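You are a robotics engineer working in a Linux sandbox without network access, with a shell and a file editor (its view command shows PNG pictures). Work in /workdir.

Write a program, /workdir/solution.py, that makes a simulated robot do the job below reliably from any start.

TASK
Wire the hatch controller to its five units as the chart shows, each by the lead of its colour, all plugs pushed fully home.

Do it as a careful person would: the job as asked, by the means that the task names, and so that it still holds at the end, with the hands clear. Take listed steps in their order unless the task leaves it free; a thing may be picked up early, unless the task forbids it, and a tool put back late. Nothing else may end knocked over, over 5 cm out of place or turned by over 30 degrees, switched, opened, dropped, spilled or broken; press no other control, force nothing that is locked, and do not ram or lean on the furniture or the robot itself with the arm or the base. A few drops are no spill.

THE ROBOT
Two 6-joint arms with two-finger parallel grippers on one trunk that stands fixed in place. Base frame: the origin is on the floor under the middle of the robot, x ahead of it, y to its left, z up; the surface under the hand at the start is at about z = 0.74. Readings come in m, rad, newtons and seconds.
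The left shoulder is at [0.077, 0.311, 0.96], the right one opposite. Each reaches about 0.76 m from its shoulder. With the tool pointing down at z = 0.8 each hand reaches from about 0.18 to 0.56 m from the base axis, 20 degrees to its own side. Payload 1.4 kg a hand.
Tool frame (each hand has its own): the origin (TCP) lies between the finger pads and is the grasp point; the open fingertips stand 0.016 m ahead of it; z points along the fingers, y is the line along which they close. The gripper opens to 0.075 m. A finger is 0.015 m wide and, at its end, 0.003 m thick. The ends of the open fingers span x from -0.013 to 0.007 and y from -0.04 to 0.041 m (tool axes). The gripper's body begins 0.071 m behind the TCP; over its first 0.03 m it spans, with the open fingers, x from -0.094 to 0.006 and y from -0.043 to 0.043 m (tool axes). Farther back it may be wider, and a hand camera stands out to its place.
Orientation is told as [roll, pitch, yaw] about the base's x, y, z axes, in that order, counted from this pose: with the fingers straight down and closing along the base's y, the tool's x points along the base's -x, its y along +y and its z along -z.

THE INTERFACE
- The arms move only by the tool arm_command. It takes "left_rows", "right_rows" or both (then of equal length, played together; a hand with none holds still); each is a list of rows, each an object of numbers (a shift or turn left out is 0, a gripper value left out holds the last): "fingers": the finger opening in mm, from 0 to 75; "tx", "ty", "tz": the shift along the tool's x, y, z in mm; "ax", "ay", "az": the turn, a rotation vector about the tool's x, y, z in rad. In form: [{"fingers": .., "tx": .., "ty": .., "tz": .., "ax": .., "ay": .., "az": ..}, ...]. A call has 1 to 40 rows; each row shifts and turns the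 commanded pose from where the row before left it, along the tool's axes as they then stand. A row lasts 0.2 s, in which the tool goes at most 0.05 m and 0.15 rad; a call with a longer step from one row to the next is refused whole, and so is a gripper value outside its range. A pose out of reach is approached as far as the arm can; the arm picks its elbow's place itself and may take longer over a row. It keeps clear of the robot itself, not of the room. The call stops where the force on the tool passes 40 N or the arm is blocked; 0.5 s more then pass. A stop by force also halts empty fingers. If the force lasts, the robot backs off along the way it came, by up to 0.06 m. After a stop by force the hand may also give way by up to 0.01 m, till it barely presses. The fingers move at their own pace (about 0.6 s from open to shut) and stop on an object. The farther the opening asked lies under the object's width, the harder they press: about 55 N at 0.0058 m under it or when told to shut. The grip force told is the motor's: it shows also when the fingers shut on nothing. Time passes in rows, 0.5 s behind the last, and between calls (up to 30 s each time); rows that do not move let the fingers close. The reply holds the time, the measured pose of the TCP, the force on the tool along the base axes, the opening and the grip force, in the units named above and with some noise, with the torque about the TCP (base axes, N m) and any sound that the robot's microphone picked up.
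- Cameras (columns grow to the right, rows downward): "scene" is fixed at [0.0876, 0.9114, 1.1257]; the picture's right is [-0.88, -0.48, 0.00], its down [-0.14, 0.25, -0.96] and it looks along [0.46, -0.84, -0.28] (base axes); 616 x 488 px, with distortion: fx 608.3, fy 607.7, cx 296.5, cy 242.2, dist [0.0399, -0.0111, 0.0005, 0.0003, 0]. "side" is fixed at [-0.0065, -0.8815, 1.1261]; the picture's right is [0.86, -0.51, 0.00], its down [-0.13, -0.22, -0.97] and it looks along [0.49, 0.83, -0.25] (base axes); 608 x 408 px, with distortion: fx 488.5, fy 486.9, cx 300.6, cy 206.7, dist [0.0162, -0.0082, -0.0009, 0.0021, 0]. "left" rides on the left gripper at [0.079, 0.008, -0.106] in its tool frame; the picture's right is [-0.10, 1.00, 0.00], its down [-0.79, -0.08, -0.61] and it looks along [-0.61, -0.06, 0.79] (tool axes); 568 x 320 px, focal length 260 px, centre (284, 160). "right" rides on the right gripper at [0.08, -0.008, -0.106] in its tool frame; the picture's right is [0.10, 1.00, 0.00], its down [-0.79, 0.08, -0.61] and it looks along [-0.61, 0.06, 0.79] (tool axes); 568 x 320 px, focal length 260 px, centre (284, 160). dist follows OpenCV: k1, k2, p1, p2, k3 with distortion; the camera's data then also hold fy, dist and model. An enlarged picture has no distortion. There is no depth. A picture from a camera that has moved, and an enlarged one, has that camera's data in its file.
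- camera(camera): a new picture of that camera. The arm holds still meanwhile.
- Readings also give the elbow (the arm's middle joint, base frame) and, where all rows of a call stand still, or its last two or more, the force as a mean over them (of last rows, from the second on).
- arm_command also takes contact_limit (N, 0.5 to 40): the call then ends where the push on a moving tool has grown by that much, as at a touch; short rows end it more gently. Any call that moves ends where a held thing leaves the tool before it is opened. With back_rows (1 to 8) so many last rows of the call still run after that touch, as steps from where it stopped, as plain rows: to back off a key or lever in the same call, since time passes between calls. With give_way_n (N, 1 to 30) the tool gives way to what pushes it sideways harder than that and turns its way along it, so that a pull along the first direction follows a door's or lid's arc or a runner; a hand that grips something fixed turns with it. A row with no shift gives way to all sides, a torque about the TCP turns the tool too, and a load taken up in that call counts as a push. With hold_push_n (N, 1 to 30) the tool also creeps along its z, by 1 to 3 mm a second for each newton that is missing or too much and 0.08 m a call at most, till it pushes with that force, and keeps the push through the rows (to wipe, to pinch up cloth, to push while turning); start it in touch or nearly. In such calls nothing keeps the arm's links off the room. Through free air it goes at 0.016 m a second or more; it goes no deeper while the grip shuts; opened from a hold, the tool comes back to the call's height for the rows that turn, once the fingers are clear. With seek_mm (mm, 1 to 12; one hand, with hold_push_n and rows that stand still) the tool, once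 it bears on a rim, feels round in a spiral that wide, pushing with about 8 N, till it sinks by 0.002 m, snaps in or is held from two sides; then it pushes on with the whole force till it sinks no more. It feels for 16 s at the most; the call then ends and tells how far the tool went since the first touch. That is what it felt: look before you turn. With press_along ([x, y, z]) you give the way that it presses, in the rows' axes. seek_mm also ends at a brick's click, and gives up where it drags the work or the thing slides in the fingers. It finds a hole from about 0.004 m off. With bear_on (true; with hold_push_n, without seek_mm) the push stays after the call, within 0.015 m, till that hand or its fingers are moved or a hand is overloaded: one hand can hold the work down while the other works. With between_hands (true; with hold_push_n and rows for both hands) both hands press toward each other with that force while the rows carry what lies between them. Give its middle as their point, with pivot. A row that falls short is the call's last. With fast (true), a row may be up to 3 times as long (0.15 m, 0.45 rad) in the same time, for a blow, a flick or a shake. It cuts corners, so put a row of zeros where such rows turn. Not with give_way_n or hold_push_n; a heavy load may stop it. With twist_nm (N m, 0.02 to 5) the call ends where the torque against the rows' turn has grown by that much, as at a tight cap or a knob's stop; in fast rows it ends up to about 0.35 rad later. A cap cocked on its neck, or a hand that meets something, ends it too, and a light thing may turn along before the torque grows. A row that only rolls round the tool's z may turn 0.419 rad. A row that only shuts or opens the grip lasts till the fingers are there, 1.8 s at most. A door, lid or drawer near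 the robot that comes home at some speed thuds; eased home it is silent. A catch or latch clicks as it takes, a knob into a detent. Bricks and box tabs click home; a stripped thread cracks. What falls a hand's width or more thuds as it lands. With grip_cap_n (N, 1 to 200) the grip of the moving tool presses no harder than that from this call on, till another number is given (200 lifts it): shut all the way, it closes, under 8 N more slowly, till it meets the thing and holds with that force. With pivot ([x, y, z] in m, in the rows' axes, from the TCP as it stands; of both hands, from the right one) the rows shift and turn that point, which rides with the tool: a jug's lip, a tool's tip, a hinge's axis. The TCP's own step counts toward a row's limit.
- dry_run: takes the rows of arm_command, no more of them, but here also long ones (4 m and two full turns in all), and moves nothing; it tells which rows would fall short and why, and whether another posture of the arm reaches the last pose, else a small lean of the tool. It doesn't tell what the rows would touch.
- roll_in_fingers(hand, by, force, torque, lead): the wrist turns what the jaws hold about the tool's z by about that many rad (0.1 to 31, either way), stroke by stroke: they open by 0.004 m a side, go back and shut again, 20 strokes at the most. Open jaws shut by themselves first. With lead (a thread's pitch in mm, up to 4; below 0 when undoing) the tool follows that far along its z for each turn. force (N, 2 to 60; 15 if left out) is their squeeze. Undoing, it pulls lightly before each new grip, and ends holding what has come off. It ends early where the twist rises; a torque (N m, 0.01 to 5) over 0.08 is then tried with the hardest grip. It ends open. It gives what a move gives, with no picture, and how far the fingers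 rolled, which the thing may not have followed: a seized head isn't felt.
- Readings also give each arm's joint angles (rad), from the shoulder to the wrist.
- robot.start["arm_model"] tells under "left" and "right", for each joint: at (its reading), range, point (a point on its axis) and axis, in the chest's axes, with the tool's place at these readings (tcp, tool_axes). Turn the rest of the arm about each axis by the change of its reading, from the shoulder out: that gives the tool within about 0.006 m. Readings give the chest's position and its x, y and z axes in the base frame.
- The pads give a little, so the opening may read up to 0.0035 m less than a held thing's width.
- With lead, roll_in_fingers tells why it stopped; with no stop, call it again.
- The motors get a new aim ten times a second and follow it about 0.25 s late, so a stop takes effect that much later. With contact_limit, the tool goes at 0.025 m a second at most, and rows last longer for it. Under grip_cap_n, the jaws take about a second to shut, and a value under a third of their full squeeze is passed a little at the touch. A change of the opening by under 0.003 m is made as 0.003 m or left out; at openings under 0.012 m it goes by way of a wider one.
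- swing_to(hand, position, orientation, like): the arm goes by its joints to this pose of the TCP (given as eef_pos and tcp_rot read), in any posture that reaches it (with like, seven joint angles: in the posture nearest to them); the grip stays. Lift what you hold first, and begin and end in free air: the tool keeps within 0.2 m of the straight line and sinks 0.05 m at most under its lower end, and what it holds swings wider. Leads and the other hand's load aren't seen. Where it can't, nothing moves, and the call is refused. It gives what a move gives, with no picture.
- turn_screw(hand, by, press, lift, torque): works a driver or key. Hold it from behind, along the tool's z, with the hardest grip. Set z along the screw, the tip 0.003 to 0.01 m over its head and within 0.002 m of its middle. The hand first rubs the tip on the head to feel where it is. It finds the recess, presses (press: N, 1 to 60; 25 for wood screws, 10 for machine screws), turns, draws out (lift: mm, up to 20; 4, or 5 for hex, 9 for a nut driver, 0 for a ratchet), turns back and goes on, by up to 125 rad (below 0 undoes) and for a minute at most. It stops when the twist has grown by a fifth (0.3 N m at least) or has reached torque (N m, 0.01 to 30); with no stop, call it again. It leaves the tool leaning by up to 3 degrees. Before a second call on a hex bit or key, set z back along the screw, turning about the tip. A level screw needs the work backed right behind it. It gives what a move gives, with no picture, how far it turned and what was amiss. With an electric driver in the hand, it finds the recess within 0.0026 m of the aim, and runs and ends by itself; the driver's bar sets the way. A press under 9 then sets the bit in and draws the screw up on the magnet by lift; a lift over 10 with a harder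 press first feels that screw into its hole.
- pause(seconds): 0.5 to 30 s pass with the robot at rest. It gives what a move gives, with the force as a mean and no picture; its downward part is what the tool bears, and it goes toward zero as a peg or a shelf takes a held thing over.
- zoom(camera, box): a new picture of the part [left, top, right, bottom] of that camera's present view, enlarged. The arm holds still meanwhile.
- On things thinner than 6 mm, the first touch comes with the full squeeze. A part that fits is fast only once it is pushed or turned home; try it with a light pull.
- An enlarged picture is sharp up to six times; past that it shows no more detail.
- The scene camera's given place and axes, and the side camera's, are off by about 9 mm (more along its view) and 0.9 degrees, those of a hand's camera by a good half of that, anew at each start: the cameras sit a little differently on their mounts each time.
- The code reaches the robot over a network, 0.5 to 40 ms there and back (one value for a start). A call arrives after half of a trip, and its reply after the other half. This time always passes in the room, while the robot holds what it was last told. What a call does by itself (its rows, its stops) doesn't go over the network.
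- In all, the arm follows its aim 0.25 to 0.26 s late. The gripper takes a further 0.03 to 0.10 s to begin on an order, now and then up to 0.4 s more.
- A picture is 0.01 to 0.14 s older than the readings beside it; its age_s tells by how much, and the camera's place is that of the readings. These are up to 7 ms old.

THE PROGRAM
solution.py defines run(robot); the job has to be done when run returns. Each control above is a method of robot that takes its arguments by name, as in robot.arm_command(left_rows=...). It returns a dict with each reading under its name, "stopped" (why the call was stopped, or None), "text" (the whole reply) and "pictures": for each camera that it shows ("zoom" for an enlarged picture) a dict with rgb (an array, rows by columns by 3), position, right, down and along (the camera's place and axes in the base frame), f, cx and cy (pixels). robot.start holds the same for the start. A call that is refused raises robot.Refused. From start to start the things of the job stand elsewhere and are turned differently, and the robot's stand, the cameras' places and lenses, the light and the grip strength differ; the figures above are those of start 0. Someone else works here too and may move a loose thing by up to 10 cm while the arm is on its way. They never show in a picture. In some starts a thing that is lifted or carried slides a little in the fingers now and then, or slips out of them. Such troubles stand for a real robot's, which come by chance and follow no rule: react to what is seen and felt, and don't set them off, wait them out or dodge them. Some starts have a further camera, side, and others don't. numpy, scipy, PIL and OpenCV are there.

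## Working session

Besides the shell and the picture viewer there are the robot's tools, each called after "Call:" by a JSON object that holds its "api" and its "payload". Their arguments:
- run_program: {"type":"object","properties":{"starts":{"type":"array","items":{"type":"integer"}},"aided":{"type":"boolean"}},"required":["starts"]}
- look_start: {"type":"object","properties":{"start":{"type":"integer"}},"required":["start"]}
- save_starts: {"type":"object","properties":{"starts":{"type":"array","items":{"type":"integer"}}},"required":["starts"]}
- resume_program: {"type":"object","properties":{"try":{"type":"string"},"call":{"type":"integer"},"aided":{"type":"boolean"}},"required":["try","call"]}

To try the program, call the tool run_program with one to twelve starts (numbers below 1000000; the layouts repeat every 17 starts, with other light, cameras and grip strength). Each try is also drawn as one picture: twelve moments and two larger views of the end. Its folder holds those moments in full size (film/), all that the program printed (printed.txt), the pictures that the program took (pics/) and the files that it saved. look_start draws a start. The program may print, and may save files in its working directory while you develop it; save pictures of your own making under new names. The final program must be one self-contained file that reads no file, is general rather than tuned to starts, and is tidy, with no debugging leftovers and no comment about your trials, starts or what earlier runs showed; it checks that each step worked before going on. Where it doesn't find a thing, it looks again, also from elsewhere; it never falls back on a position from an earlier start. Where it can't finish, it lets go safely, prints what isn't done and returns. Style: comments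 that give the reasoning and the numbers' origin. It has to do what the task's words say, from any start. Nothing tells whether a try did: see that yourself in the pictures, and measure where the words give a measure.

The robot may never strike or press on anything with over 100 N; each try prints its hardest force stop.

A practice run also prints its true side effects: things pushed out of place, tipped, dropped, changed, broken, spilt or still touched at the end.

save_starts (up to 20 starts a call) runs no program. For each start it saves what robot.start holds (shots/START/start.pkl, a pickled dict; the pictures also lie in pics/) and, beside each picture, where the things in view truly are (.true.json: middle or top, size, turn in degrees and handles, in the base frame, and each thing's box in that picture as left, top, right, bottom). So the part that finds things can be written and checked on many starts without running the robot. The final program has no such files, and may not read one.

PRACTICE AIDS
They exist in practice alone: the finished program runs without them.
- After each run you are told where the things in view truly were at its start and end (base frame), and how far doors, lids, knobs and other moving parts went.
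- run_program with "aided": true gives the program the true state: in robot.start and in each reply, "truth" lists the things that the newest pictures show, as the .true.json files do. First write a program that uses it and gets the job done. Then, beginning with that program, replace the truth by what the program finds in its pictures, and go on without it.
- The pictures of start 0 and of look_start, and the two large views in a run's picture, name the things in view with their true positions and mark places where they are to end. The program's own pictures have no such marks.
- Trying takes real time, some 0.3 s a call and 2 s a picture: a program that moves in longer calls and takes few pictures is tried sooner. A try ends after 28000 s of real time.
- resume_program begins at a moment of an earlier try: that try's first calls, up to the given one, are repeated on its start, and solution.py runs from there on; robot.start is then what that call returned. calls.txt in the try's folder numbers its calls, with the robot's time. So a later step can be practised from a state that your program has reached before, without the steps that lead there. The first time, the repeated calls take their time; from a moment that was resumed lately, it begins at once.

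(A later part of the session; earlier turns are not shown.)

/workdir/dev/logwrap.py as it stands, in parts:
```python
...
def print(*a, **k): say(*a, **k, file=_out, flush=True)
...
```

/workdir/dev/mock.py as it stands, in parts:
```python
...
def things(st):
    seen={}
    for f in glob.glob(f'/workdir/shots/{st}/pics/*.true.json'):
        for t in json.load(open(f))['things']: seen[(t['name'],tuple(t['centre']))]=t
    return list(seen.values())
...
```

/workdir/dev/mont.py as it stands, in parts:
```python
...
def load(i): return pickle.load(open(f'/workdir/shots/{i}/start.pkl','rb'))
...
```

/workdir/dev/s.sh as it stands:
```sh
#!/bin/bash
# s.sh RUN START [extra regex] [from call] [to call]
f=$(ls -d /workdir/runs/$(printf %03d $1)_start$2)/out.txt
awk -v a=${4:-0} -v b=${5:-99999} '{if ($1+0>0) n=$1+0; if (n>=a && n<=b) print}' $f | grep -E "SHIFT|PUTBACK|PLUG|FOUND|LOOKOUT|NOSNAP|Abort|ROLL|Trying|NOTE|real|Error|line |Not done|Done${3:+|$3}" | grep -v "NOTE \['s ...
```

```bash
cd /workdir; cat parts/40_plug* parts/45_table*; cat dev/main.py dev/logwrap.py; cat dev/build.sh
```

```text
# ---------------------------------------------------------------- plugs
# A plug's frame: the origin in the middle of the grip's front face, x along the nose, z up.

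class Plug:
    """The shape of a lead's two plugs. Sizes are given in mm, as measured in close-ups."""

    def __init__(self, colour, section, nose_section, nose):
        grip, edge, boot = 28.0, 1.5, 10.0   # the grip's length and edge radius, the boot's length
        self.colour, self.round = colour, len(section) == 1
        self.width, self.height = section[0] * MM, section[-1] * MM
        self.nose, self.grip, self.boot = nose * MM, grip * MM, boot * MM
        self.middle = np.array([-self.grip / 2, 0, 0])
        angles = (np.arange(32) + 0.5) * 2 * np.pi / 32
        circle = np.c_[np.cos(angles), np.sin(angles)]
        rings = []
        for bend in np.linspace(0, np.pi / 2, 4):
            across, back = edge * np.cos(bend), edge * (1 - np.sin(bend))
            if self.round:   # a sharp front edge and a rounded rear one
                ring = circle * (section[0] / 2 - edge + across)
                rings += [(0, ring), (back - grip, ring)]
            else:
                ring = np.sign(circle) * (np.array(section) / 2 - edge) + circle * across
                rings += [(-back, ring), (back - grip, ring)]
        cone = [(-grip, circle * 7.7 / 2), (-grip - boot, circle * 5.6 / 2)]
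        pin = [(x, (circle if self.round else np.sign(circle)) * nose_section / 2) for x in (0, nose)]
        self.parts = [np.vstack([np.c_[np.full(32, x), ring] for x, ring in part]) * MM
                      for part in (rings, cone, pin)]


PLUGS = {p.colour: p for p in (
    Plug("white", (13,), (5.5,), 10), Plug("red", (13,), (5.5,), 10), Plug("green", (12,), (3.5,), 14),
    Plug("blue", (17, 10), (12, 4.5), 9), Plug("yellow", (17, 14), (11.8, 7.8), 13))}


def tint(rgb, colour):
    """How much of a lead's colour pixels hold. It is 0 for grey, except for the white lead."""
    r, g, b = np.moveaxis(rgb, -1, 0)
    if colour == "red":
        return r - 1.35 * g + 0.35 * b - np.maximum(b - g, 0)
    if colour == "green":
        return g - np.maximum(r, b)
    if colour == "blue":
        return b - np.maximum(r, g)
    if colour == "yellow":
        return np.minimum(r, g) - b
    return np.minimum(np.minimum(r, g), b)


def purity(rgb, colour):
    """0 for grey to 1 for a coloured lead, in light or shade. 15 keeps the grain of dark parts out."""
    return np.clip(tint(rgb, colour) / (rgb.max(axis=-1) + 15) / 0.3 - 0.33, 0, 1)


class View:
    """A shot with its camera's pose, freed of its colour cast, and what is hidden in it."""

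    def __init__(self, shot, camera, hidden, table):
        self.shot, self.camera, self.hidden, self.table = shot, camera, hidden, table
        cast = np.median((shot.rgb[::4, ::4] + 1.0) / (shot.grey[::4, ::4, None] + 1), axis=(0, 1))
        self.rgb = blur((shot.rgb / np.clip(cast, 0.85, 1.15)).astype(np.float32), 0.7)

    def pixels(self, points):
        return self.shot.pixels(carry(inverse(self.camera), points))

    def scale(self, point):
        """Pixels per mm at a point."""
        return self.shot.f * MM / np.maximum(carry(inverse(self.camera), point)[..., 2], 0.03)

    def pick(self, image, pixels):
        columns, rows = np.moveaxis(np.clip(np.round(pixels), 0, self.shot.size - 1).astype(int), -1, 0)
        return image[rows, columns]

    def clear(self, pixels):
        return self.shot.shows(pixels) & (self.pick(self.hidden, pixels) == 0)

    def at_height(self, pixels, height):
        """Where the rays through pixels come down to a height; far off for rays that don't."""
        rays = self.shot.rays(pixels) @ self.camera[:3, :3].T
        return self.camera[:3, 3] + rays * ((height - self.camera[2, 3]) / np.minimum(rays[..., 2:], -0.02))

    @cached_property
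    def table_scale(self):
        pixels = np.stack(np.meshgrid(*map(np.arange, self.shot.size)), axis=-1)
        return self.scale(self.at_height(pixels, self.table)).astype(np.float32)

    @cached_property
    def leads(self):
        """For each lead the pixels of its colour. White is what stands out from the median over 60 mm."""
        scale = np.clip(np.median(self.table_scale), 0.5, 10)
        shrink = max(1, int(2 * scale))
        small, hidden = self.shot.grey[::shrink, ::shrink].astype(np.uint8), self.hidden[::shrink, ::shrink] > 0
        small[hidden] = 0 if hidden.all() else np.percentile(small[~hidden], 60)
        ground = cv2.resize(cv2.medianBlur(small, 2 * int(30 * scale / shrink) + 1), self.shot.size.tolist())
        masks = {colour: purity(self.rgb, colour) > 0.5 for colour in PLUGS if colour != "white"}
        masks["white"] = tint(self.rgb, "white") > 1.12 * ground
        return {colour: mask & (self.hidden == 0) for colour, mask in masks.items()}


def outline(plug, place, view):
    """Points (plug frame) 0.7 mm apart on the outline of grip and boot, with normals in the picture."""
    scale = view.scale(place[:3, 3])
    projected = [view.pixels(carry(place, part)).astype(np.float32) for part in plug.parts]
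    loops = [cv2.convexHull(p, returnPoints=False).ravel() for p in projected]
    loops = [np.r_[loop, loop[0]] for loop in loops]
    sides = [np.diff(p[loop], axis=0) for p, loop in zip(projected, loops)]
    outward = [s[:, ::-1] * (1, -1) / (norm(s)[:, None] + 1e-9) for s in sides]
    nose_in_front = carry(inverse(place), view.camera[:3, 3])[0] > 0
    points, normals = [], []
    for i in (0, 1):
        run = np.r_[0, np.cumsum(norm(sides[i]) + 1e-9)]
        at = np.linspace(0, run[-1], int(min(run[-1] / (0.7 * scale), 300)), endpoint=False)
        on = np.column_stack([np.interp(at, run, plug.parts[i][loops[i], k]) for k in range(3)])
        pixels = view.pixels(carry(place, on))
        keep = on[:, 0] > -plug.grip - plug.boot + 0.3 * MM   # the cable goes on from the boot's end
        for k in [1 - i, 2][:1 + nose_in_front]:
            beyond = np.einsum("ijk,jk->ij", pixels[:, None] - projected[k][loops[k][:-1]], outward[k])
            keep &= beyond.max(axis=1) > 0.5 * scale
        points.append(on[keep])
        normals.append(outward[i][np.searchsorted(run, at, side="right") - 1][keep])
    return np.vstack(points), np.vstack(normals)


def colour_ends(profiles, colour):
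    """Along rows of pixels that run outward: how steeply the lead's colour falls, and where it truly ends."""
    level = tint(profiles, colour)
    border = np.zeros(level.shape, bool)
    if colour == "white":   # its shaded side is no lighter than the table, only than its shadow
        border[:, 3:-3] = level[:, 1:-5] > 1.12 * level[:, 6:]
    else:
        inside = purity(profiles, colour) > 0.5
        border[:, 3:-3] = inside[:, 1:-5] & ~inside[:, 6:]
    return -np.gradient(level, axis=1), border


def any_contrast(profiles, colour):
    """As colour_ends, for a held plug, which the gripper's shade makes almost black in part."""
    change = 50 * norm(np.gradient(np.log(profiles + 15), axis=1))
    border = np.zeros(change.shape, bool)
    border[:, 3:-3] = (colour == "white") | (purity(profiles[:, 6:], colour) < 0.5)
    return change, border


def find_edges(plug, place, view, reach, edge_test=colour_ends):
    """The plug's edges within reach mm of its expected outline.

    Gives outline points, their normals, the pixels found, and how many points were in view.
    """
    scale = view.scale(place[:3, 3])
    points, normals = outline(plug, place, view)
    pixels = view.pixels(carry(place, points))
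    shown = view.clear(pixels) & view.clear(pixels + 3 * normals)
    points, normals, pixels = points[shown], normals[shown], pixels[shown]
    if not len(points):
        return points, normals, pixels, 0
    half = int(reach * scale) + 4
    steps = np.arange(-half, half + 1.0)
    fall, border = edge_test(sample(view.rgb, pixels[:, None] + steps[:, None] * normals[:, None]), plug.colour)
    merit = fall * border / (1 + (steps / half) ** 2)
    rows, best = np.arange(len(points)), np.clip(merit.argmax(axis=1), 1, 2 * half - 1)
    shift = peak_shift(fall[rows, best - 1], fall[rows, best], fall[rows, best + 1])
    found = merit[rows, best] > 1.0
    edges = pixels + (steps[best] + np.clip(shift, -1, 1))[:, None] * normals
    return points[found], normals[found], edges[found], len(points)


def fit_plug(plug, guess, view, doubt, reaches=(3, 2, 1, 0.6), edge_test=colour_ends):
    """Fit the plug's outline to its edges in a view.

    doubt holds the guess's standard deviations along and about the axes that it would have unrolled.
    Gives the pose, the share of the outline in view that agrees with it, and that part's count.
    """
    place, agree, shown = guess, 0, 0
    scaled = np.kron(np.eye(2), (inverse(unrolled(guess)) @ guess)[:3, :3]) / np.array(doubt)[:, None]
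    prior = scaled.T @ scaled
    for reach in reaches:
        points, normals, found, shown = find_edges(plug, place, view, reach, edge_test)
        for _ in range(3):
            scale, relative, off = view.scale(place[:3, 3]), inverse(view.camera) @ place, inverse(guess) @ place
            seen = carry(relative, points)
            miss = np.sum((view.shot.pixels(seen) - found) * normals, axis=1)
            by_seen = np.c_[normals, -np.sum(normals * seen[:, :2], axis=1) / seen[:, 2]]
            by_point = by_seen * view.shot.f / seen[:, 2:] @ relative[:3, :3]
            jac = np.c_[by_point, np.cross(points, by_point)]
            sigma = np.hypot(0.6, 0.12 * scale)
            weight = sigma ** -2 / (1 + (miss / max(sigma, 0.25 * reach * scale)) ** 2) ** 2
            slope = prior @ np.r_[off[:3, 3], turn_vector(off[:3, :3])] + jac.T @ (miss * weight)
            step = -np.linalg.solve(prior + jac.T @ (jac * weight[:, None]), slope)
            place, agree = place @ pose(step[:3], turn(step[3:])), int(np.sum(np.abs(miss) < 2 * sigma))
    return place, agree / max(shown, 1), agree


def thick_spots(view, plug):
    """Places on the table where the lead's colour is wider than a cable: maybe its plugs."""
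    # Cables are at most 6 mm thick, grips at least 10 mm; a white one loses a third in the shade.
    least, scale = 3.4 if plug.colour == "white" else 4.2, view.table_scale
    radius = cv2.distanceTransform(view.leads[plug.colour].astype(np.uint8), cv2.DIST_L2, 0) / scale
    cores = ((radius - 0.3 / scale > least) & (scale > 0.5)).astype(np.uint8)
    count, labels, _, middles = cv2.connectedComponentsWithStats(cores)
    spots = []
    for label in range(1, count):
        core = labels == label
        if radius[core].max() < 18 and 8 < np.sum(scale[core] ** -2) < 1500:
            spots.append(view.at_height(middles[label], view.table + plug.height / 2))
    return spots


def match_plug(view, plug, spot, roll):
    """The level poses near a spot whose outlines lie best on edges that fall outward, best first."""
    scale = view.scale(spot)   # the search works at one sample per mm
    if plug.colour == "white":
        signal = 2.5 * np.log(tint(view.rgb, "white") + 10)
    else:
        signal = purity(view.rgb, plug.colour)
    half, slack = 45, 12
    middle = view.pixels(spot)
    places = middle + np.stack(np.meshgrid(*[np.arange(-half - slack, half + slack + 1)] * 2), -1) * scale
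    patch = blur(sample(blur(signal, 0.5 * scale), places), 0.7)
    fall = -np.stack(np.gradient(patch)[::-1], axis=-1) * view.clear(places)[..., None]
    fall = (fall / (norm(fall)[..., None] + 0.08)).astype(np.float32)
    matches = []
    for yaw in np.arange(0, 360, 10) * DEG:
        place = level_pose(spot, yaw) @ pose(-plug.middle, turn((roll, 0, 0)))
        points, normals = outline(plug, place, view)
        cells = np.round(half + (view.pixels(carry(place, points)) - middle) / scale)
        columns, rows = np.clip(cells, 0, 2 * half).astype(int).T
        pattern = np.zeros((2 * half + 1, 2 * half + 1, 2), np.float32)
        np.add.at(pattern, (rows, columns), normals / len(points))
        score = cv2.matchTemplate(fall, pattern, cv2.TM_CCORR)
        row, col = np.unravel_index(score.argmax(), score.shape)
        found = view.at_height(middle + (np.array([col, row]) - slack) * scale, spot[2])
        matches.append((float(score[row, col]), pose(found - spot) @ place))
    peaks = [m for i, m in enumerate(matches) if m[0] >= max(matches[i - 1][0], matches[i - 35][0])]
    return sorted(peaks, key=lambda m: -m[0])


# Doubt of a lying plug's pose: free on the table, but only a cable under it can raise or tip it.
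LYING = (20 * MM, 20 * MM, 2 * MM, 1.5 * DEG, 2 * DEG, 12 * DEG)
# From afar its size in the picture tells too little of its height, so it is taken to lie flat.
FLAT = (20 * MM, 20 * MM, 0.2 * MM, 0.5 * DEG, 0.5 * DEG, 12 * DEG)
# A twisted cable can throw it on its side or prop it up at any roll.
TUMBLED = (20 * MM, 20 * MM, 1.5 * MM, 15 * DEG, 5 * DEG, 12 * DEG)


def recognise(view, plug, spot, doubt):
    """The pose of a plug that lies near a spot and the share of its outline that agrees; or None, 0."""
    def best_fit(rolls, middle, doubt):
        guesses = [guess for roll in rolls for score, guess in match_plug(view, plug, middle, roll)[:2] if score > 0.25]
        fits = [fit_plug(plug, guess, view, doubt) for guess in guesses]
        return max(fits, key=lambda fit: fit[1] * fit[2], default=(None, 0, 0))

    place, share, count = best_fit([0], spot, doubt)
    flat = share
    if 0.25 < share < 0.85:
        rolls = [0] if plug.round else np.array([0, 45, 90, -45]) * DEG
        tumbled = best_fit(rolls, view.at_height(view.pixels(spot), view.table + plug.width / 2 + 2 * MM), TUMBLED)
        if tumbled[1] > max(share + 0.1, 0.7 if plug.colour == "white" else 0.6):   # with more freedom it has to fit better
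            place, share, count = tumbled
    trace("recognise", plug.colour, spot, flat, share, count, view=view, plug=plug, place=place, spot=spot)
    return (place, share) if share > 0.55 and count > 50 else (None, 0)


# ---------------------------------------------------------------- what is on the table

# The equipment as blocks, in mm: from and to what u, from and to how far behind the fronts, height.
BOXES = [(-334, -266, 0, 50, 74), (-330, -270, 8, 40, 88),     # lamp and its lens
         (-244, -200, 0, 44, 72),                              # sensor
         (-179, -121, 0, 58, 70), (-162, -138, 17, 41, 84),    # motor and its shaft
         (-101, 101, 0, 70, 72),                               # controller
         (121, 239, 0, 50, 68), (121, 239, 30, 60, 138),       # screen and its display
         (261, 329, 0, 58, 68)]                                # reader
ROW_END = 334 * MM
# The chart leans back from its foot, which is this far behind the fronts give or take 20 mm.
CHART_FOOT, CHART_DEPTH, CHART_WIDTH, CHART_HEIGHT = 112, 193, 420, 265


class Table:
    """The obstacles, the plugs that are home, and the views taken since a lead was last moved."""

    def __init__(self, calibration):
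        self.cal = calibration
        self.chart = 0.0   # u of its middle
        self.home = set()
        self.views = []
        self.sighting = None   # the pose of the plug that a hand has last looked at closely
        self.phantoms = []     # spots at which a close look found no plug after all

    def across(self, points):
        """How far points lie before the fronts, and to the right of port 3."""
        local = carry(inverse(self.cal.panel), points)
        return -local[..., 0], -local[..., 1]

    def spot(self, depth, right, height=0.0):
        depth, right = np.broadcast_arrays(depth, right)
        return carry(self.cal.panel, np.stack([-depth, -right, np.full(depth.shape, height - SOCKET_HEIGHT)], -1))

    def blocks(self):
        """Lowest and highest corners, in the panel's frame, of the equipment and of stairs round the chart."""
        stairs = [(self.chart - CHART_WIDTH / 2, self.chart + CHART_WIDTH / 2, CHART_FOOT - 20 + CHART_DEPTH * i / 8,
                   CHART_FOOT + 20 + CHART_DEPTH, CHART_HEIGHT * (i + 1) / 8) for i in range(8)]
        return [np.array([(near, -right, 0), (far, -left, top)]) * MM - SOCKET_HEIGHT * UP
                for left, right, near, far, top in BOXES + stairs]

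    def plugged(self):
        """Blocks round the plugs that are home and the stiff first piece of their cables."""
        return [on_front(SOCKETS[name][0], 0) + np.array([(-48, -9, -8), (0, 9, 8)]) * MM for name in self.home]

    def clearance(self, points):
        """How far each point is from the nearest obstacle."""
        local = carry(inverse(self.cal.panel), points)
        return np.min([box_distance(local - (low + high) / 2, (high - low) / 2, 0)
                       for low, high in self.blocks() + self.plugged()], axis=0)

    def view(self, look, shot, blocks=None):
        """A view in which the gripper and the blocks are marked as hidden; by default all obstacles."""
        camera = self.cal.camera(look)
        hidden, panel = np.zeros(shot.grey.shape, np.uint8), inverse(camera) @ self.cal.panel
        for block in self.blocks() + self.plugged() if blocks is None else blocks:
            points = carry(panel, list(product(*np.linspace(*block, 5).T)))
            if (points[:, 2] > 0.02).any():
                fill_outline(hidden, shot.pixels(points[points[:, 2] > 0.02]))
        hidden = cv2.dilate(hidden, disc(shot.f * 0.008)) | gripper_mask(shot, self.cal.mount(look.side), look.opening)
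        return View(shot, camera, hidden, self.cal.table)

    def cables(self, points, colours):
        """Which points have a lead of these colours in every view that shows them."""
        shown, empty = np.zeros(points.shape[:-1], bool), np.zeros(points.shape[:-1], bool)
        for view in self.views:
            pixels = view.pixels(points)
            mask = np.any([view.leads[colour] for colour in colours], axis=0).astype(np.uint8)
            mask = cv2.dilate(mask, disc(view.shot.f * 0.012))   # two views agree to about 0.3 degrees
            shown |= view.clear(pixels)
            empty |= view.clear(pixels) & (view.pick(mask, pixels) == 0)
        return shown & ~empty

    def find_chart(self):
        """The chart's sides are the two steps in brightness that lie its width apart."""
        step = 3
        u, share = np.meshgrid(np.arange(-360, 361, step), np.linspace(0.1, 0.9, 40))
        points = self.spot(-(CHART_FOOT + CHART_DEPTH * share) * MM, u * MM) + share[..., None] * CHART_HEIGHT * MM * UP
        rise = np.zeros(u.shape[1] - 2)
        for view in self.views:
            pixels = view.pixels(points)
            light, clear = np.log(sample(view.shot.grey, pixels) + 10), view.clear(pixels)
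            rise += np.sum(np.clip(light[:, 2:] - light[:, :-2], -0.4, 0.4) * (clear[:, 2:] & clear[:, :-2]), axis=0)
        rise, apart = np.convolve(rise, np.hanning(9), "same"), CHART_WIDTH // step
        self.chart = u[0, 1 + np.argmax(rise[:-apart] - rise[apart:])] + CHART_WIDTH / 2
main = _run


import pickle as _pickle, time as _time, traceback as _tb
np.set_printoptions(precision=2, suppress=True, linewidth=200)
_out = open('out.txt', 'w'); say = print; _L = None
def print(*a, **k): say(*a, **k, file=_out, flush=True)
def notes(o): return [t for t in o['text'].split('\n') if not t.startswith(('left_', 'right_', 'chest', 'time_s', 'head pan', 'left joints', 'right joints', 'stops so far', 'heard: snap'))]
def six(T): return np.r_[T[:3, 3] / MM, turn_vector(T[:3, :3]) / DEG]
def where(job, T): return '(d%d u%d %d°)' % (*(np.array(job.table.across(carry(T, (-0.014, 0, 0)))) / MM), heading(T) / DEG)
def show(h): return '%s%d b%d%s' % ('B' if h.backward else 'F', round(h.tilt / DEG), round(h.back / MM), ' skew%d' % round(h.skew / DEG) if h.skew else '')
def _png(a): return cv2.imencode('.png', a)[1]
def trace(*a, **k):
    i = ''
    if k:
        v = k.pop('view', None); i = '#%d' % len(_L.extra)
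        if v is not None: k.update(camera=v.camera, hidden=_png(v.hidden), table=v.table, call=v.shot.call)
        if 'plug' in k: k['plug'] = k['plug'].colour
        _L.extra.append(dict(k, kind=a[0]))
    print('%4d %5.0f %s%s' % (len(_L.log), _L.now, '' if a[0].isupper() else '   ', ' '.join('%.2f' % x if isinstance(x, float) else str(x) for x in a)), i)
_shot_init = Shot.__init__
def _init(s, p): _shot_init(s, p); s.call = p.get('call')
Shot.__init__ = _init
class Log:
    def __init__(s, r): s.r = r; s.log = []; s.start = r.start; s.Refused = r.Refused; s.tag = ''; s.extra = []; s.now = 0; s.states = {}
    def __getattr__(s, n):
        f = getattr(s.r, n)
        def g(**k):
            t = _time.time(); o = f(**k); s.now = o.get('time_s', s.now)
            d = {a: b for a, b in o.items() if a != 'pictures'}
            for p in o.get('pictures', {}).values(): p['call'] = len(s.log)
            d['pictures'] = {c: dict(p, rgb=cv2.imencode('.jpg', p['rgb'], [cv2.IMWRITE_JPEG_QUALITY, 97, cv2.IMWRITE_JPEG_SAMPLING_FACTOR, cv2.IMWRITE_JPEG_SAMPLING_FACTOR_444])[1]) for c, p in o.get('pictures', {}).items()}
            s.log.append((n, k, d, _time.time() - t, s.tag))
            if n in ('arm_command', 'swing_to') and notes(o): trace('NOTE', notes(o))
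            return o
        return g
    def dump(s):
        _pickle.dump((s.start, s.log), open('log.pkl', 'wb')); _pickle.dump(s.extra, open('extra.pkl', 'wb')); _pickle.dump(s.states, open('states.pkl', 'wb'))
_run = run
def run(robot):
    global _L
    _L = Log(robot); t = _time.time()
    try: main(_L)
    except Exception: print(_tb.format_exc()[-1200:]); say('EXC')
    finally: _L.dump(); print('real', round(_time.time() - t), 'cpu', round(_time.process_time()))
class Abort(Exception): pass
_tries = {}
def truth(job, plug):
    P = {}
    for n, k, d, *_ in _L.log[::-1]:
        if n not in ('camera', 'zoom'): break
        for t in d.get('truth', []):
            if t['name'] == plug.colour + ' plug': P[tuple(np.round(t['centre'], 2))] = t
    return ' '.join('T[d%d u%d z%d %d°]' % (*(np.array(job.table.across(t['centre'])) / MM), (t['centre'][2] - 0.7395) / MM, (t['yaw'] + 270) % 360 - 180) for t in P.values())
def checkpoint(job, name):
    _tries[name] = _tries.get(name, 0) + 1
    c = job.cal
    _L.states[len(_L.log)] = _pickle.dumps(dict(values=c.values, fingertips=c.fingertips, looks=[(k.side, k.q, k.opening, k.marks, k.play) for k in c.looks[:12] + c.looks[12:][-30:]], chart=job.table.chart, home=job.table.home, arms=[{n: getattr(a, n) for n in ('lag', 'play', 'sag', 'aim', 'q', 'opening')} for a in job.arms], adrift=job.arms[0].adrift))
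    if _tries[name] > MAX_TRIES: raise Abort(name)
MAX_TRIES = 6
#!/bin/bash
# build.sh [main.py]: lib for offline use; with a main, a logging solution.py
cd /workdir; cat parts/*.py > dev/lib.py
if [ -n "$1" ]; then (cat parts/*.py; cat dev/logwrap.py; cat $1) > solution.py; fi
```

```bash
cd /workdir; cat dev/t_mock.py dev/mock.py dev/an.py; cat dev/t.sh
```

```text
from mock import *
def go(seed,starts=range(17),full=False):
    pan=pickle.load(open('/workdir/dev/panels.pkl','rb'))
    for st in starts:
        t=time.time(); n,out,rows=simulate(st,pan[st],seed*100+st)
        out=[o for i,o in enumerate(out) if o not in out[:i] or o[0]=='P']
        if full: print(st,n,rows,'%.0fs'%(time.time()-t),' '.join(o for o in out if o[2] in full or o[0]=='!'))
        elif n<10 or any(o[0]=='!' for o in out): print(seed,st,n,' '.join(o for i,o in enumerate(out) if o[0]=='!' or (i+1<len(out) and out[i+1][0]=='!')))
from an import *
import json
def things(st):
    seen={}
    for f in glob.glob(f'/workdir/shots/{st}/pics/*.true.json'):
        for t in json.load(open(f))['things']: seen[(t['name'],tuple(t['centre']))]=t
    return list(seen.values())
class Fake:
    class Refused(Exception): pass
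    def __init__(s,st): s.start=pickle.load(open(f'/workdir/shots/{st}/start.pkl','rb'))
def where(job, T): return '(d%d u%d %d°)' % (*(np.array(job.table.across(carry(T, (-0.014, 0, 0)))) / MM), heading(T) / DEG)
def show(h): return '%s%d%s' % ('B' if h.backward else 'F', round(h.tilt / DEG), 's%d'%round(h.skew/DEG) if h.skew else '')
def simulate(st,panel,seed=0):
    rng=np.random.default_rng(seed); out=[]
    job=Job(Fake(st)); job.cal.values[24:28]=panel; job.cal.values[24]=(0.454 if panel[0]<0.48 else 0.504)+rng.normal()*0.004; job.cal.values[25]=min(panel[1],0.10)+rng.normal()*0.008; job.cal.values[26]=0.778; job.cal.values[27]=0; job.cal.values[:6]=rng.normal(size=6)*JOINT_DOUBT; job.cal.values[12:18]=rng.normal(size=6)*JOINT_DOUBT; T=job.table
    P={c:[level_pose(np.r_[t['centre'][:2],0.74+p.height/2],(t['yaw']+90)*DEG)@pose(-p.middle) for t in things(st) if t['name']==c+' plug'] for c,p in PLUGS.items()}
    cur={}
    def tr(*a,**k):
        if a[0]=='SHIFT': out.append('S:%s%s %s>%s%s'%(a[1][0],a[2][0],a[3],a[5],a[7]))
        if a[0]=='PLUG': out.append('P:%s%s'%(a[2][0],a[3][0]))
    lib.trace=tr; lib.where=where; lib.show=show; lib.print=lambda s:out.append('!!'+s[12:])
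    def send(arm,aims,fingers=None):
        arm.aim=aims[-1]
        if fingers is not None: arm.opening=fingers or (cur['plug'].width-MM if cur and arm.tool[2,3]<0.78 else 0)
    def follow(arm,path,fingers=None,touching=False):
        if min(map(arm.room_to_robot,path))<-0.01: out.append('!!body')
        if np.abs(np.diff(path,axis=0)).max()>0.4: out.append('!!jump')
        cur['rows']=cur.get('rows',0)+len(path)
        arm.q=path[-1]-arm.cal.joint_errors(arm.side,path[-1]); send(arm,[arm.q],fingers)
    Arm.send=send; Arm.follow=follow; Arm.learn=lambda *a:0; Arm.look_at_panel=lambda *a:None
    def close(arm,plug,exp): cur.update(plug=plug,i=int(np.argmin([distance(p,exp) for p in P[plug.colour]]))); return exp
    lib.look_closely=close
    job.find=lambda plug,count:list(P[plug.colour])
    def drag(plug,to,length):
        for j,m in enumerate(P[plug.colour]):
            v=m[:3,3]-to; v[2]=0
            if norm(v)>length: m[:2,3]=(to+v*length/norm(v))[:2]
            if norm(v)>0.01:
                eq=-160*DEG*np.clip(-v[1],-0.4,0.4); m[:3,:3]=turn(UP*(eq+np.clip(wrap(heading(m)-eq),-0.5,0.5)))
    def lay(arm,plug,held,goal):
        _lay(arm,plug,held,goal); L=P[plug.colour]; L.pop(cur['i'])
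        if L and job.behind(L[0]): L[0][:3,3]=T.spot(0.11,T.across(goal[:3,3])[1]+np.sign(T.across(L[0][:3,3])[1])*0.41,plug.height/2)
        drag(plug,goal[:3,3],0.44)
        m=L[0] if L else job.cal.socket([n for n in WIRING[plug.colour] if n in T.home][0])
        eq=160*DEG*np.clip((goal-m)[1,3],-0.36,0.36)
        L.append(level_pose(carry(goal,plug.middle),eq+np.clip(wrap(heading(goal)-eq),-0.5,0.5)*rng.uniform())@pose(-plug.middle))
    lib.lay_down=lay
    def plug_in(arm,plug,held,name):
        S=job.cal.socket(name); bring(arm,plug,held,S@pose((-plug.nose-0.03,0,0))); arm.move(S@pose((-plug.nose-0.03,0,0))@inverse(held),S@inverse(held))
        arm.opening=0.03; arm.move(raised(arm.tool,HOVER)); P[plug.colour].pop(cur['i']); drag(plug,carry(S,(-0.038,0,0)),0.41); T.home.add(name)
    lib.plug_in=plug_in
    for a in job.arms: a.move(station(a,*PARK))
    for name in ORDER:
        for _ in range(4):
            if name not in T.home: attempt(job.advance,name); job.clear_hands()
    for a in job.arms:
        for p in LOOKOUTS+INSPECTIONS: attempt(a.travel,station(a,*p)); attempt(job.park,a)
    return len(T.home),out,cur['rows']
_lay=lib.lay_down
import sys,time,os; sys.path.insert(0,'/workdir/dev')
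from mont import *; import lib; from lib import *; from mont import run
lib.trace=lambda *a,**k:None
def six(T): return np.r_[T[:3, 3] / MM, turn_vector(T[:3, :3]) / DEG]
lib.six=six; lib.truth=lambda *a:''; lib.checkpoint=lambda *a:None; lib.where=lambda *a:''; lib.show=lambda *a:''
np.set_printoptions(precision=2,suppress=True,linewidth=220)
class R:
    def __init__(s,n,st):
        s.dir=glob.glob(f'/workdir/runs/{n:03d}_*start{st}')[0]; s.start,s.log=pickle.load(open(s.dir+'/log.pkl','rb')); s.extra=pickle.load(open(s.dir+'/extra.pkl','rb'))
        s.ch={c:Chain(s.start,c) for c in SIDES}
    def shot(s,i):
        p=dict(list(s.log[i][2]['pictures'].values())[0]); p['rgb']=cv2.imdecode(p['rgb'],1); return Shot(p)
    def im(s,i,g=1.3): return np.ascontiguousarray((s.shot(i).rgb[::-1,::-1]*g).clip(0,255).astype(np.uint8))
    def view(s,k):
        e=s.extra[k]; return View(s.shot(e['call']),e['camera'],cv2.imdecode(e['hidden'],0),e['table'])
    def draw(s,k):
        e=s.extra[k]; return label(draw(s.view(k),PLUGS[e['plug']],e['place']),f'#{k}')
    def whole(s,a,b,cam=None): return [i for i in range(a,min(b,len(s.log))) if s.log[i][0]=='camera' and cam in (None,s.log[i][1]['camera'])]
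    def T(s,i,c):
        o=s.log[i][2]; return pose(o[c+'_eef_pos'],Rotation.from_euler('xyz',o[c+'_tcp_rot']).as_matrix()@FINGERS_DOWN)
    def q(s,i,c): return np.array(s.log[i][2][c+'_joint angles'])[Chain.JOINTS]
    def prev(s,i): return max(j for j in range(i) if 'left_eef_pos' in s.log[j][2])
    def truth(s,i,name):
        return [(np.array(t['centre']),round((t['yaw']+270)%360-180),t.get('tilt')) for t in s.log[i][2].get('truth',[]) if t['name']==name+' plug']
def rowsT(rows):
    T=np.eye(4); out=[]
    for r in rows: T=T@pose(np.array([r['tx'],r['ty'],r['tz']])*MM,turn(np.array([r['ax'],r['ay'],r['az']]))); out.append(T)
    return out
def label(im,t):
    im=np.ascontiguousarray(im); cv2.putText(im,t,(4,16),0,0.55,(0,255,255),1,cv2.LINE_AA); return im
def draw(view,plug,T):
    im=(view.shot.rgb*1.3).clip(0,255).astype(np.uint8)
    cs,_=cv2.findContours(view.hidden,cv2.RETR_LIST,cv2.CHAIN_APPROX_SIMPLE); cv2.drawContours(im,cs,-1,(150,0,150),1)
    if T is not None:
        p,n,e,_=find_edges(plug,T,view,0.6)
        for u in view.pixels(carry(T,outline(plug,T,view)[0])): cv2.circle(im,tuple(int(a) for a in np.round(u*16)),10,(0,255,255),-1,shift=4)
        for u in e: cv2.circle(im,tuple(int(a) for a in np.round(u*16)),10,(255,0,255),-1,shift=4)
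        u=view.pixels(carry(T,[plug.nose,0,0])); cv2.circle(im,tuple(int(a) for a in u),2,(255,255,0),-1)
    return im[::-1,::-1]
class FakeR:
    class Refused(Exception): pass
    def __init__(s,start): s.start=start
def restore(r,call=None):
    S=pickle.load(open(r.dir+'/states.pkl','rb')); k=max(c for c in S if call is None or c<=call); s=pickle.loads(S[k])
    job=Job(FakeR(r.start)); c=job.cal; c.values=s['values']; c.fingertips=s['fingertips']
    for side,q,op,marks,play in s['looks']:
        L=Look(side,q,op); L.marks=marks; L.play=play; c.looks.append(L)
    job.table.chart=s['chart']; job.table.home=s['home']
    for a,d in zip(job.arms,s['arms']): a.__dict__.update(d)
    return job
def at(job,plug,d,u,h): return level_pose(job.table.spot(d*MM,u*MM,plug.height/2),h*DEG)@pose(-plug.middle)
def where(job, T): return '(d%d u%d %d°)' % (*(np.array(job.table.across(carry(T, (-0.014, 0, 0)))) / MM), heading(T) / DEG)
def show(h): return '%s%d b%d' % ('B' if h.backward else 'F', round(h.tilt / DEG), round(h.back/MM))
#!/bin/bash
# t.sh RUN START [regex] [from] [to]: terse log
/workdir/dev/s.sh "$@" | sed -e 's/ T\[.*//' | awk '/LOOKOUT/{n++; next} {if(n) print "  lookouts",n; n=0; print}'
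```

```bash
cd /workdir; dev/build.sh; dev/py <<'EOF'
from mock import *
pan=pickle.load(open('/workdir/dev/panels.pkl','rb'))
for st in range(17):
    p=pan[st]; fx=0.454 if p[0]<0.48 else 0.504; y=p[1]
    s=''
    for c in ('white','green','blue','red','yellow'):
        L=sorted([(round((y-t['centre'][1])*1000),round((fx-t['centre'][0])*1000),round((t['yaw']+270)%360-180)) for t in things(st) if t['name']==c+' plug'])
        s+=' %s:'%c[0]+','.join('u%d d%d'%l[:2] for l in L)+' %d°'%L[0][2] if L else ' -'
    print(st,'%.2f %.2f'%(fx,y),s)
EOF
```

```text
0 0.50 0.01  w:u-243 d128,u-187 d109 15° g:u213 d133,u270 d118 15° b:u-25 d105,u33 d97 6° r:u313 d-117,u366 d-146 -151° y:u-427 d-129,u-368 d-123 174°
1 0.45 0.13  w:u-311 d40,u-251 d44 -4° g:u178 d128,u237 d131 -4° b:u-66 d66,u-6 d69 -4° r:u422 d-134,u480 d-150 -165° y:u-328 d-183,u-268 d-189 -174°
2 0.45 -0.04  w:u-272 d53,u-217 d76 -23° g:u169 d210,u230 d194 15° b:u6 d103,u66 d106 -3° r:u359 d-178,u417 d-165 167° y:u-427 d12,u-374 d-17 -151°
3 0.45 -0.04  w:u-246 d76,u-196 d109 -34° g:u117 d93,u170 d65 28° b:u-96 d50,u-36 d57 -7° r:u415 d16,u463 d52 144° y:u-460 d-68,u-401 d-61 173°
4 0.50 0.01  w:u-244 d170,u-191 d194 -24° g:u207 d153,u265 d152 1° b:u33 d81,u87 d107 -25° r:u388 d-49,u438 d-81 -148° y:u-372 d-119,u-325 d-155 -143°
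5 0.45 0.00  w:u-292 d87,u-236 d66 21° g:u254 d78,u314 d69 8° b:u-123 d56,u-64 d53 -5° r:u397 d-179,u444 d-142 142° y:u-432 d62,u-383 d28 -146°
6 0.50 0.01  w:u-292 d97,u-233 d104 -7° g:u167 d128,u223 d107 21° b:u48 d103,u100 d73 30° r:u406 d-108,u464 d-93 166° y:u-458 d-119,u-399 d-132 -168°
7 0.45 0.02  w:u-302 d69,u-242 d75 -6° g:u148 d58,u207 d49 9° b:u11 d82,u68 d103 -21° r:u414 d-178,u466 d-148 150° y:u-334 d-210,u-274 d-205 175°
8 0.45 0.06  w:u-134 d79,u-77 d62 17° g:u216 d125,u275 d128 -3° b:u-1 d115,u58 d118 -3° r:u375 d-171,u432 d-189 -162° y:u-434 d12,u-385 d47 145°
9 0.45 0.10  w:u-231 d66,u-177 d91 -25° g:u263 d43,u322 d42 2° b:u34 d54,u85 d86 -32° r:u427 d-92,u485 d-77 166° y:u-350 d-180,u-290 d-181 -179°
10 0.45 0.08  w:u-277 d53,u-225 d82 -30° g:u255 d73,u313 d85 -12° b:u89 d51,u142 d78 -27° r:u287 d-120,u345 d-132 -168° y:u-403 d-56,u-343 d-61 -175°
11 0.45 0.00  w:u-189 d45,u-126 d49 0° g:u147 d205,u208 d200 4° b:u18 d51,u76 d62 -7° r:u402 d3,u461 d-6 -171° y:u-351 d-176,u-295 d-154 159°
12 0.50 0.08  w:u-279 d104,u-224 d80 24° g:u234 d47,u290 d66 -19° b:u-16 d46,u42 d59 -13° r:u400 d-63,u455 d-40 157° y:u-401 d-124,u-344 d-106 162°
13 0.50 0.02  w:u-236 d101,u-181 d125 -23° g:u219 d157,u274 d137 19° b:u-85 d68,u-29 d47 20° r:u422 d-84,u481 d-72 169° y:u-399 d-89,u-346 d-116 -153°
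14 0.50 -0.00  w:u-284 d84,u-224 d79 5° g:u92 d30,u145 d60 -18° b:u-128 d92,u-65 d54 33° r:u416 d-94,u469 d-121 -153° y:u-497 d-38,u-437 d-39 -180°
15 0.45 -0.09  w:u-221 d96,u-170 d127 -32° g:u242 d118,u290 d82 37° b:u44 d79,u103 d92 -13° r:u427 d-6,u481 d20 155° y:u-390 d-145,u-334 d-124 160°
16 0.50 0.02  w:u-278 d94,u-226 d63 31° g:u160 d90,u220 d111 -25° b:u-63 d99,u-16 d63 37° r:u418 d-39,u473 d-62 -158° y:u-426 d6,u-372 d-19 -156°
```

```bash
cd /workdir; dev/t.sh 14 18 '^ *[0-9]+ +[0-9]+ [A-Z]|Trying|Done' | cut -c1-150; echo; dev/t.sh 14 28 '^ *[0-9]+ +[0-9]+ [A-Z]|Trying|Done' | cut -c1-150
```

```text
 89 51 FOUND blue (d64 u-94 -4°)1.00 (d68 u-33 -4°)1.00
 89 51 SHIFT blue left (d68 u-33 -4°) -> (d90 u110 0°) 0.006 F10 b14 
 120 72 FOUND blue (d63 u-90 33°)1.00 (d89 u111 -16°)1.00
 120 72 PLUG port 4 blue left (d63 u-90 33°) 
 176 106 FOUND white (d43 u-279 -4°)0.98 (d39 u-339 -4°)0.99
 176 106 SHIFT white left (d43 u-279 -4°) -> (d90 u-234 0°) 0.012 F20 b14 
 215 138 FOUND white (d90 u-233 0°)0.99 (d59 u-344 20°)1.00
 215 138 PLUG LAMP white left (d59 u-344 20°) 
 271 169 FOUND white (d90 u-233 0°)0.98
 271 169 PLUG port 3 white left (d90 u-233 0°) 
 321 203 FOUND green (d128 u151 -3°)1.00 (d132 u210 -3°)0.99
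 321 203 SHIFT green left (d128 u151 -3°) -> (d105 u-219 59°) 0.008 F10 b14 
 352 226 FOUND green (d109 u-218 67°)0.92 (d134 u198 -86°)1.00
 352 226 PLUG SENSOR green left (d109 u-218 67°) 
 401 260 FOUND green (d139 u112 -96°)1.00
 401 260 PLUG port 2 green left (d139 u112 -96°) 
 450 295 FOUND blue (d112 u-46 -26°)0.95
 450 295 SHIFT blue left (d112 u-46 -26°) -> (d105 u290 -40°) 0.013 F28 b14 
 481 319 FOUND blue (d108 u275 -76°)1.00
 481 319 SHIFT blue right (d108 u275 -76°) -> (d105 u290 -40°) 0.007 F10 b14 
 512 342 FOUND blue (d108 u284 -76°)1.00
 512 342 PLUG READER blue right (d108 u284 -76°) 
 562 377 FOUND yellow (d-182 u-356 -175°)0.96 (d-188 u-297 -175°)0.99
 562 377 SHIFT yellow left (d-182 u-356 -175°) -> (d75 u170 -130°) 0.158 B28 b14 skew12 
 594 418 FOUND yellow (d150 u-233 82°)1.00 (d72 u173 -104°)0.87
 594 418 SHIFT yellow left (d72 u173 -104°) -> (d75 u185 -59°) 0.017 F10 b14 
 625 442 FOUND yellow (d153 u-230 88°)0.97 (d77 u179 -74°)0.97
 625 442 PLUG SCREEN yellow left (d77 u179 -74°) 
 674 478 FOUND yellow (d164 u-214 105°)1.00
 674 478 SHIFT yellow left (d164 u-214 105°) -> (d90 u80 20°) 0.013 F10 b14 
 703 504 FOUND yellow (d90 u86 15°)1.00
 703 504 PLUG port 5 yellow left (d90 u86 15°) 
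  lookouts 1
 761 544 FOUND red (d-145 u450 -165°)0.96 (d-135 u391 -165°)1.00 
 761 544 SHIFT red right (d-145 u450 -165°) -> (d105 u-9 130°) 0.352 B20 b14 
 792 580 FOUND red (d101 u-16 82°)0.96 (d123 u365 -78°)1.00
 792 580 SHIFT red left (d101 u-16 82°) -> (d90 u-144 59°) 0.013 F10 b14 
 825 604 FOUND red (d88 u-133 76°)1.00 (d126 u280 -87°)1.00
 825 604 PLUG MOTOR red left (d88 u-133 76°) 
 874 639 FOUND red (d159 u213 -105°)0.98
 874 639 PLUG port 1 red left (d159 u213 -105°) 
Done: all ten plugs are seen to be home.
real 1623 cpu 52

 80 46 FOUND blue (d50 u18 -8°)1.00 (d61 u77 -10°)0.99
 80 46 PLUG port 4 blue right (d50 u18 -8°) 
 137 78 FOUND white (d44 u-188 0°)0.93 (d48 u-125 -4°)0.88
 137 78 PLUG LAMP white left (d44 u-188 0°) 
 190 110 FOUND white (d47 u-126 -29°)0.84
 190 110 PLUG port 3 white left (d47 u-126 -29°) 
 241 144 FOUND green (d201 u206 2°)1.00 (d205 u144 0°)1.00
 241 144 SHIFT green left (d205 u144 0°) -> (d105 u-219 59°) 0.032 F-12 b14 skew12 
  lookouts 12
 355 226 FOUND green (d116 u-207 29°)0.99 
 355 226 PLUG SENSOR green left (d116 u-207 29°) 
  lookouts 12
 ! no loose green plug is to be seen.
  lookouts 12
 ! no loose green plug is to be seen.
  lookouts 12
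 ! no loose green plug is to be seen.
  lookouts 12
 ! no loose green plug is to be seen.
  lookouts 12
 ! no loose green plug is to be seen.
  lookouts 12
 ! no loose green plug is to be seen.
 File "solution.py", line 1892, in run
 File "solution.py", line 1848, in run
 File "solution.py", line 1835, in attempt
 File "solution.py", line 1824, in wire
 File "solution.py", line 1908, in checkpoint
 if _tries[name] > MAX_TRIES: raise Abort(name)
<run_path>.Abort: port 2
real 1112 cpu 58
```

```bash
cd /workdir; for s in 18 21 32 28; do echo == $s; grep -hE ' (down|width|hold|NOTE) ' runs/014_*start$s/out.txt | awk '{ $2=""; printf "%s", $0; if ($3=="width") print ""; else printf " |"}' | sed -e 's/{[^}]*}//g' -e 's/  */ /g' | cut -c1-220; done
```

```text
== 18
93 hold F10 b14 |98 down [-0.46 0.07 0.16] |99 width -1.20
124 hold F35 b16 |129 down [-1.67 2.49 0.25] |130 width -1.20
180 hold F20 b14 |185 down [-1.97 -0.19 0.12] |186 width -1.60
219 hold F35 b16 |224 down [-0.63 0.7 -0.49] |225 width -1.60
275 hold F35 b16 |280 down [-2.78 -0.29 -0.5 ] |281 width -1.80
325 hold F10 b14 |330 down [-0.83 -0.03 0.53] |331 width -1.40
356 hold F35 b16 |361 down [-0.47 0.83 0.42] |362 width -1.40
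405 hold F35 b16 |410 down [-2.52 -2.63 0.14] |411 width -1.40
454 hold F28 b9 |459 down [-2.14 -0.03 3.01] |460 down [-1.93 0.24 3.03] |461 width -1.20
485 hold F10 b14 |490 down [ 1.55 -3.1 0.55] |491 down [ 1.23 -2.91 0.63] |492 width -0.90
516 hold F31 b16 |521 down [ 1.93 -2.13 0.48] |522 width -1.20
565 hold B28 b14 skew12 |569 down [-0.15 -2.57 2.64] |570 down [-3. -0.47 1.77] |571 width -0.90
598 hold F10 b14 |603 down [-2.89 0.19 -0.68] |604 width -0.90
629 hold F35 b16 |634 down [-2.05 -2.18 -1.78] |635 width -0.70
678 hold F10 b14 |682 down [ 0.19 1.31 -0.18] |683 width -0.90
707 hold F35 b16 |712 down [-1.12 1.77 0.23] |713 width -0.90
764 hold B20 b14 |768 down [ 1.37 -1.07 0.2 ] |769 width -1.60
796 hold F10 b9 |801 down [ 2.05 3.28 -0.66] |802 down [ 0.28 -0.32 -0.41] |803 width -1.30
829 hold F35 b16 |834 down [0.29 1.24 0.78] |835 width -1.60
878 hold F35 b16 |882 down [-0.34 -2.2 -0.24] |883 width -1.60
== 21
84 hold F35 b16 |89 down [-0.55 -1.49 0.1 ] |90 width -1.40
139 hold F35 b16 |144 down [-5.72 -1.49 -0.76] |145 down [-5.6 -1.19 -0.97] |146 NOTE ['stopped in row 1 (left hand): the force on the tool passed its limit at 40 N (the readings are from after the stop); the commanded p
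228 hold F35 b16 |233 down [-2.35 -1.73 -0.96] |234 width -1.80
278 hold F35 b16 |283 down [-0.05 -0.18 2.24] |284 down [-0. -0.25 -0.37] |285 width -1.40
328 hold F35 b16 |333 down [-1.34 0.19 0.7 ] |334 width -1.40
379 hold F35 b16 |384 down [-0.46 -1.44 0.45] |385 width -1.20
428 hold B28 b9 skew-24 |432 down [-0.65 0.31 0.93] |433 width -0.90
460 hold F10 b14 |465 down [ 0.42 -0.68 -0.03] |466 width -0.90
491 hold F35 b16 |496 down [ 0.56 -1.06 -0.54] |497 width -0.90
539 hold F35 b22 |543 down [ 7.29 -10.09 15.54] |544 down [ 8.25 -8.38 14.72] |545 width -17.00
549 hold F39 b16 |553 down [ 1.65 -1.89 3.14] |554 down [ 1.32 -1.29 0.97] |555 width -0.70
599 hold B20 b14 |604 down [-1.23 -0.33 1.69] |605 width -1.60
632 hold B10 b14 |637 down [ 0.55 -0.02 -0.98] |638 width -1.60
663 hold F35 b16 |668 down [1.9 1.73 0.39] |669 width -1.80
712 hold F35 b16 |717 down [ 0.55 -1.83 3.54] |718 down [3.52 1.71 4.48] |719 width -1.80
== 32
95 hold F35 b16 |100 down [-1.92 -3.03 0.37] |101 down [-1.93 -2.98 0.31] |102 width -1.20
147 hold F35 b16 |152 down [ 1.91 -0.1 0.02] |153 width -1.80
199 hold F35 b16 |204 down [-0.44 -0.76 0.1 ] |205 width -1.40
250 hold F20 b14 |255 down [-0.73 0.44 0.69] |256 width -1.40
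281 hold F35 b16 |286 down [ 0.09 1.94 -1.01] |287 width -1.80
330 hold F35 b16 |335 down [ 0.84 -0.16 0.93] |336 width -1.40
379 hold F35 b16 |384 down [-1.98 -2.02 0.06] |385 width -1.20
450 hold B20 b14 |454 down [ 0.59 0.79 -0.24] |455 width -1.20
483 hold F10 b5 |488 down [ 0.65 -0.21 -0.21] |489 width -1.20
514 hold F35 b16 |519 down [ 0.46 -1.32 -0.91] |520 width -0.80
563 hold F35 b22 |568 down [ 0.6 -0.61 1.65] |569 width -1.20
612 hold B10 b14 |616 down [ 0.55 -1.08 0.8 ] |617 width -1.40
644 hold F35 b16 |649 down [-1.34 1.65 0.53] |650 width -1.80
693 hold F35 b16 |698 down [4.35 1.29 3.82] |699 down [4.14 1.27 2.27] |700 width -1.40
== 28
84 hold F35 b16 |89 down [-1.4 -2.29 0.22] |90 width -1.30
141 hold F35 b16 |146 down [-2.22 -0.45 -0.94] |147 width -1.80
194 hold F35 b16 |199 down [-3.57 0.05 -1.48] |200 down [3.89 1.01 2. ] |201 width -1.70
245 hold F-12 b14 skew12 |249 down [ 2.63 -4.88 4.58] |250 down [ 2.2 -2.53 0.37] |251 width -1.40
359 hold F35 b16 |364 down [ 0.08 -0.05 -0.46] |365 width -1.50
```

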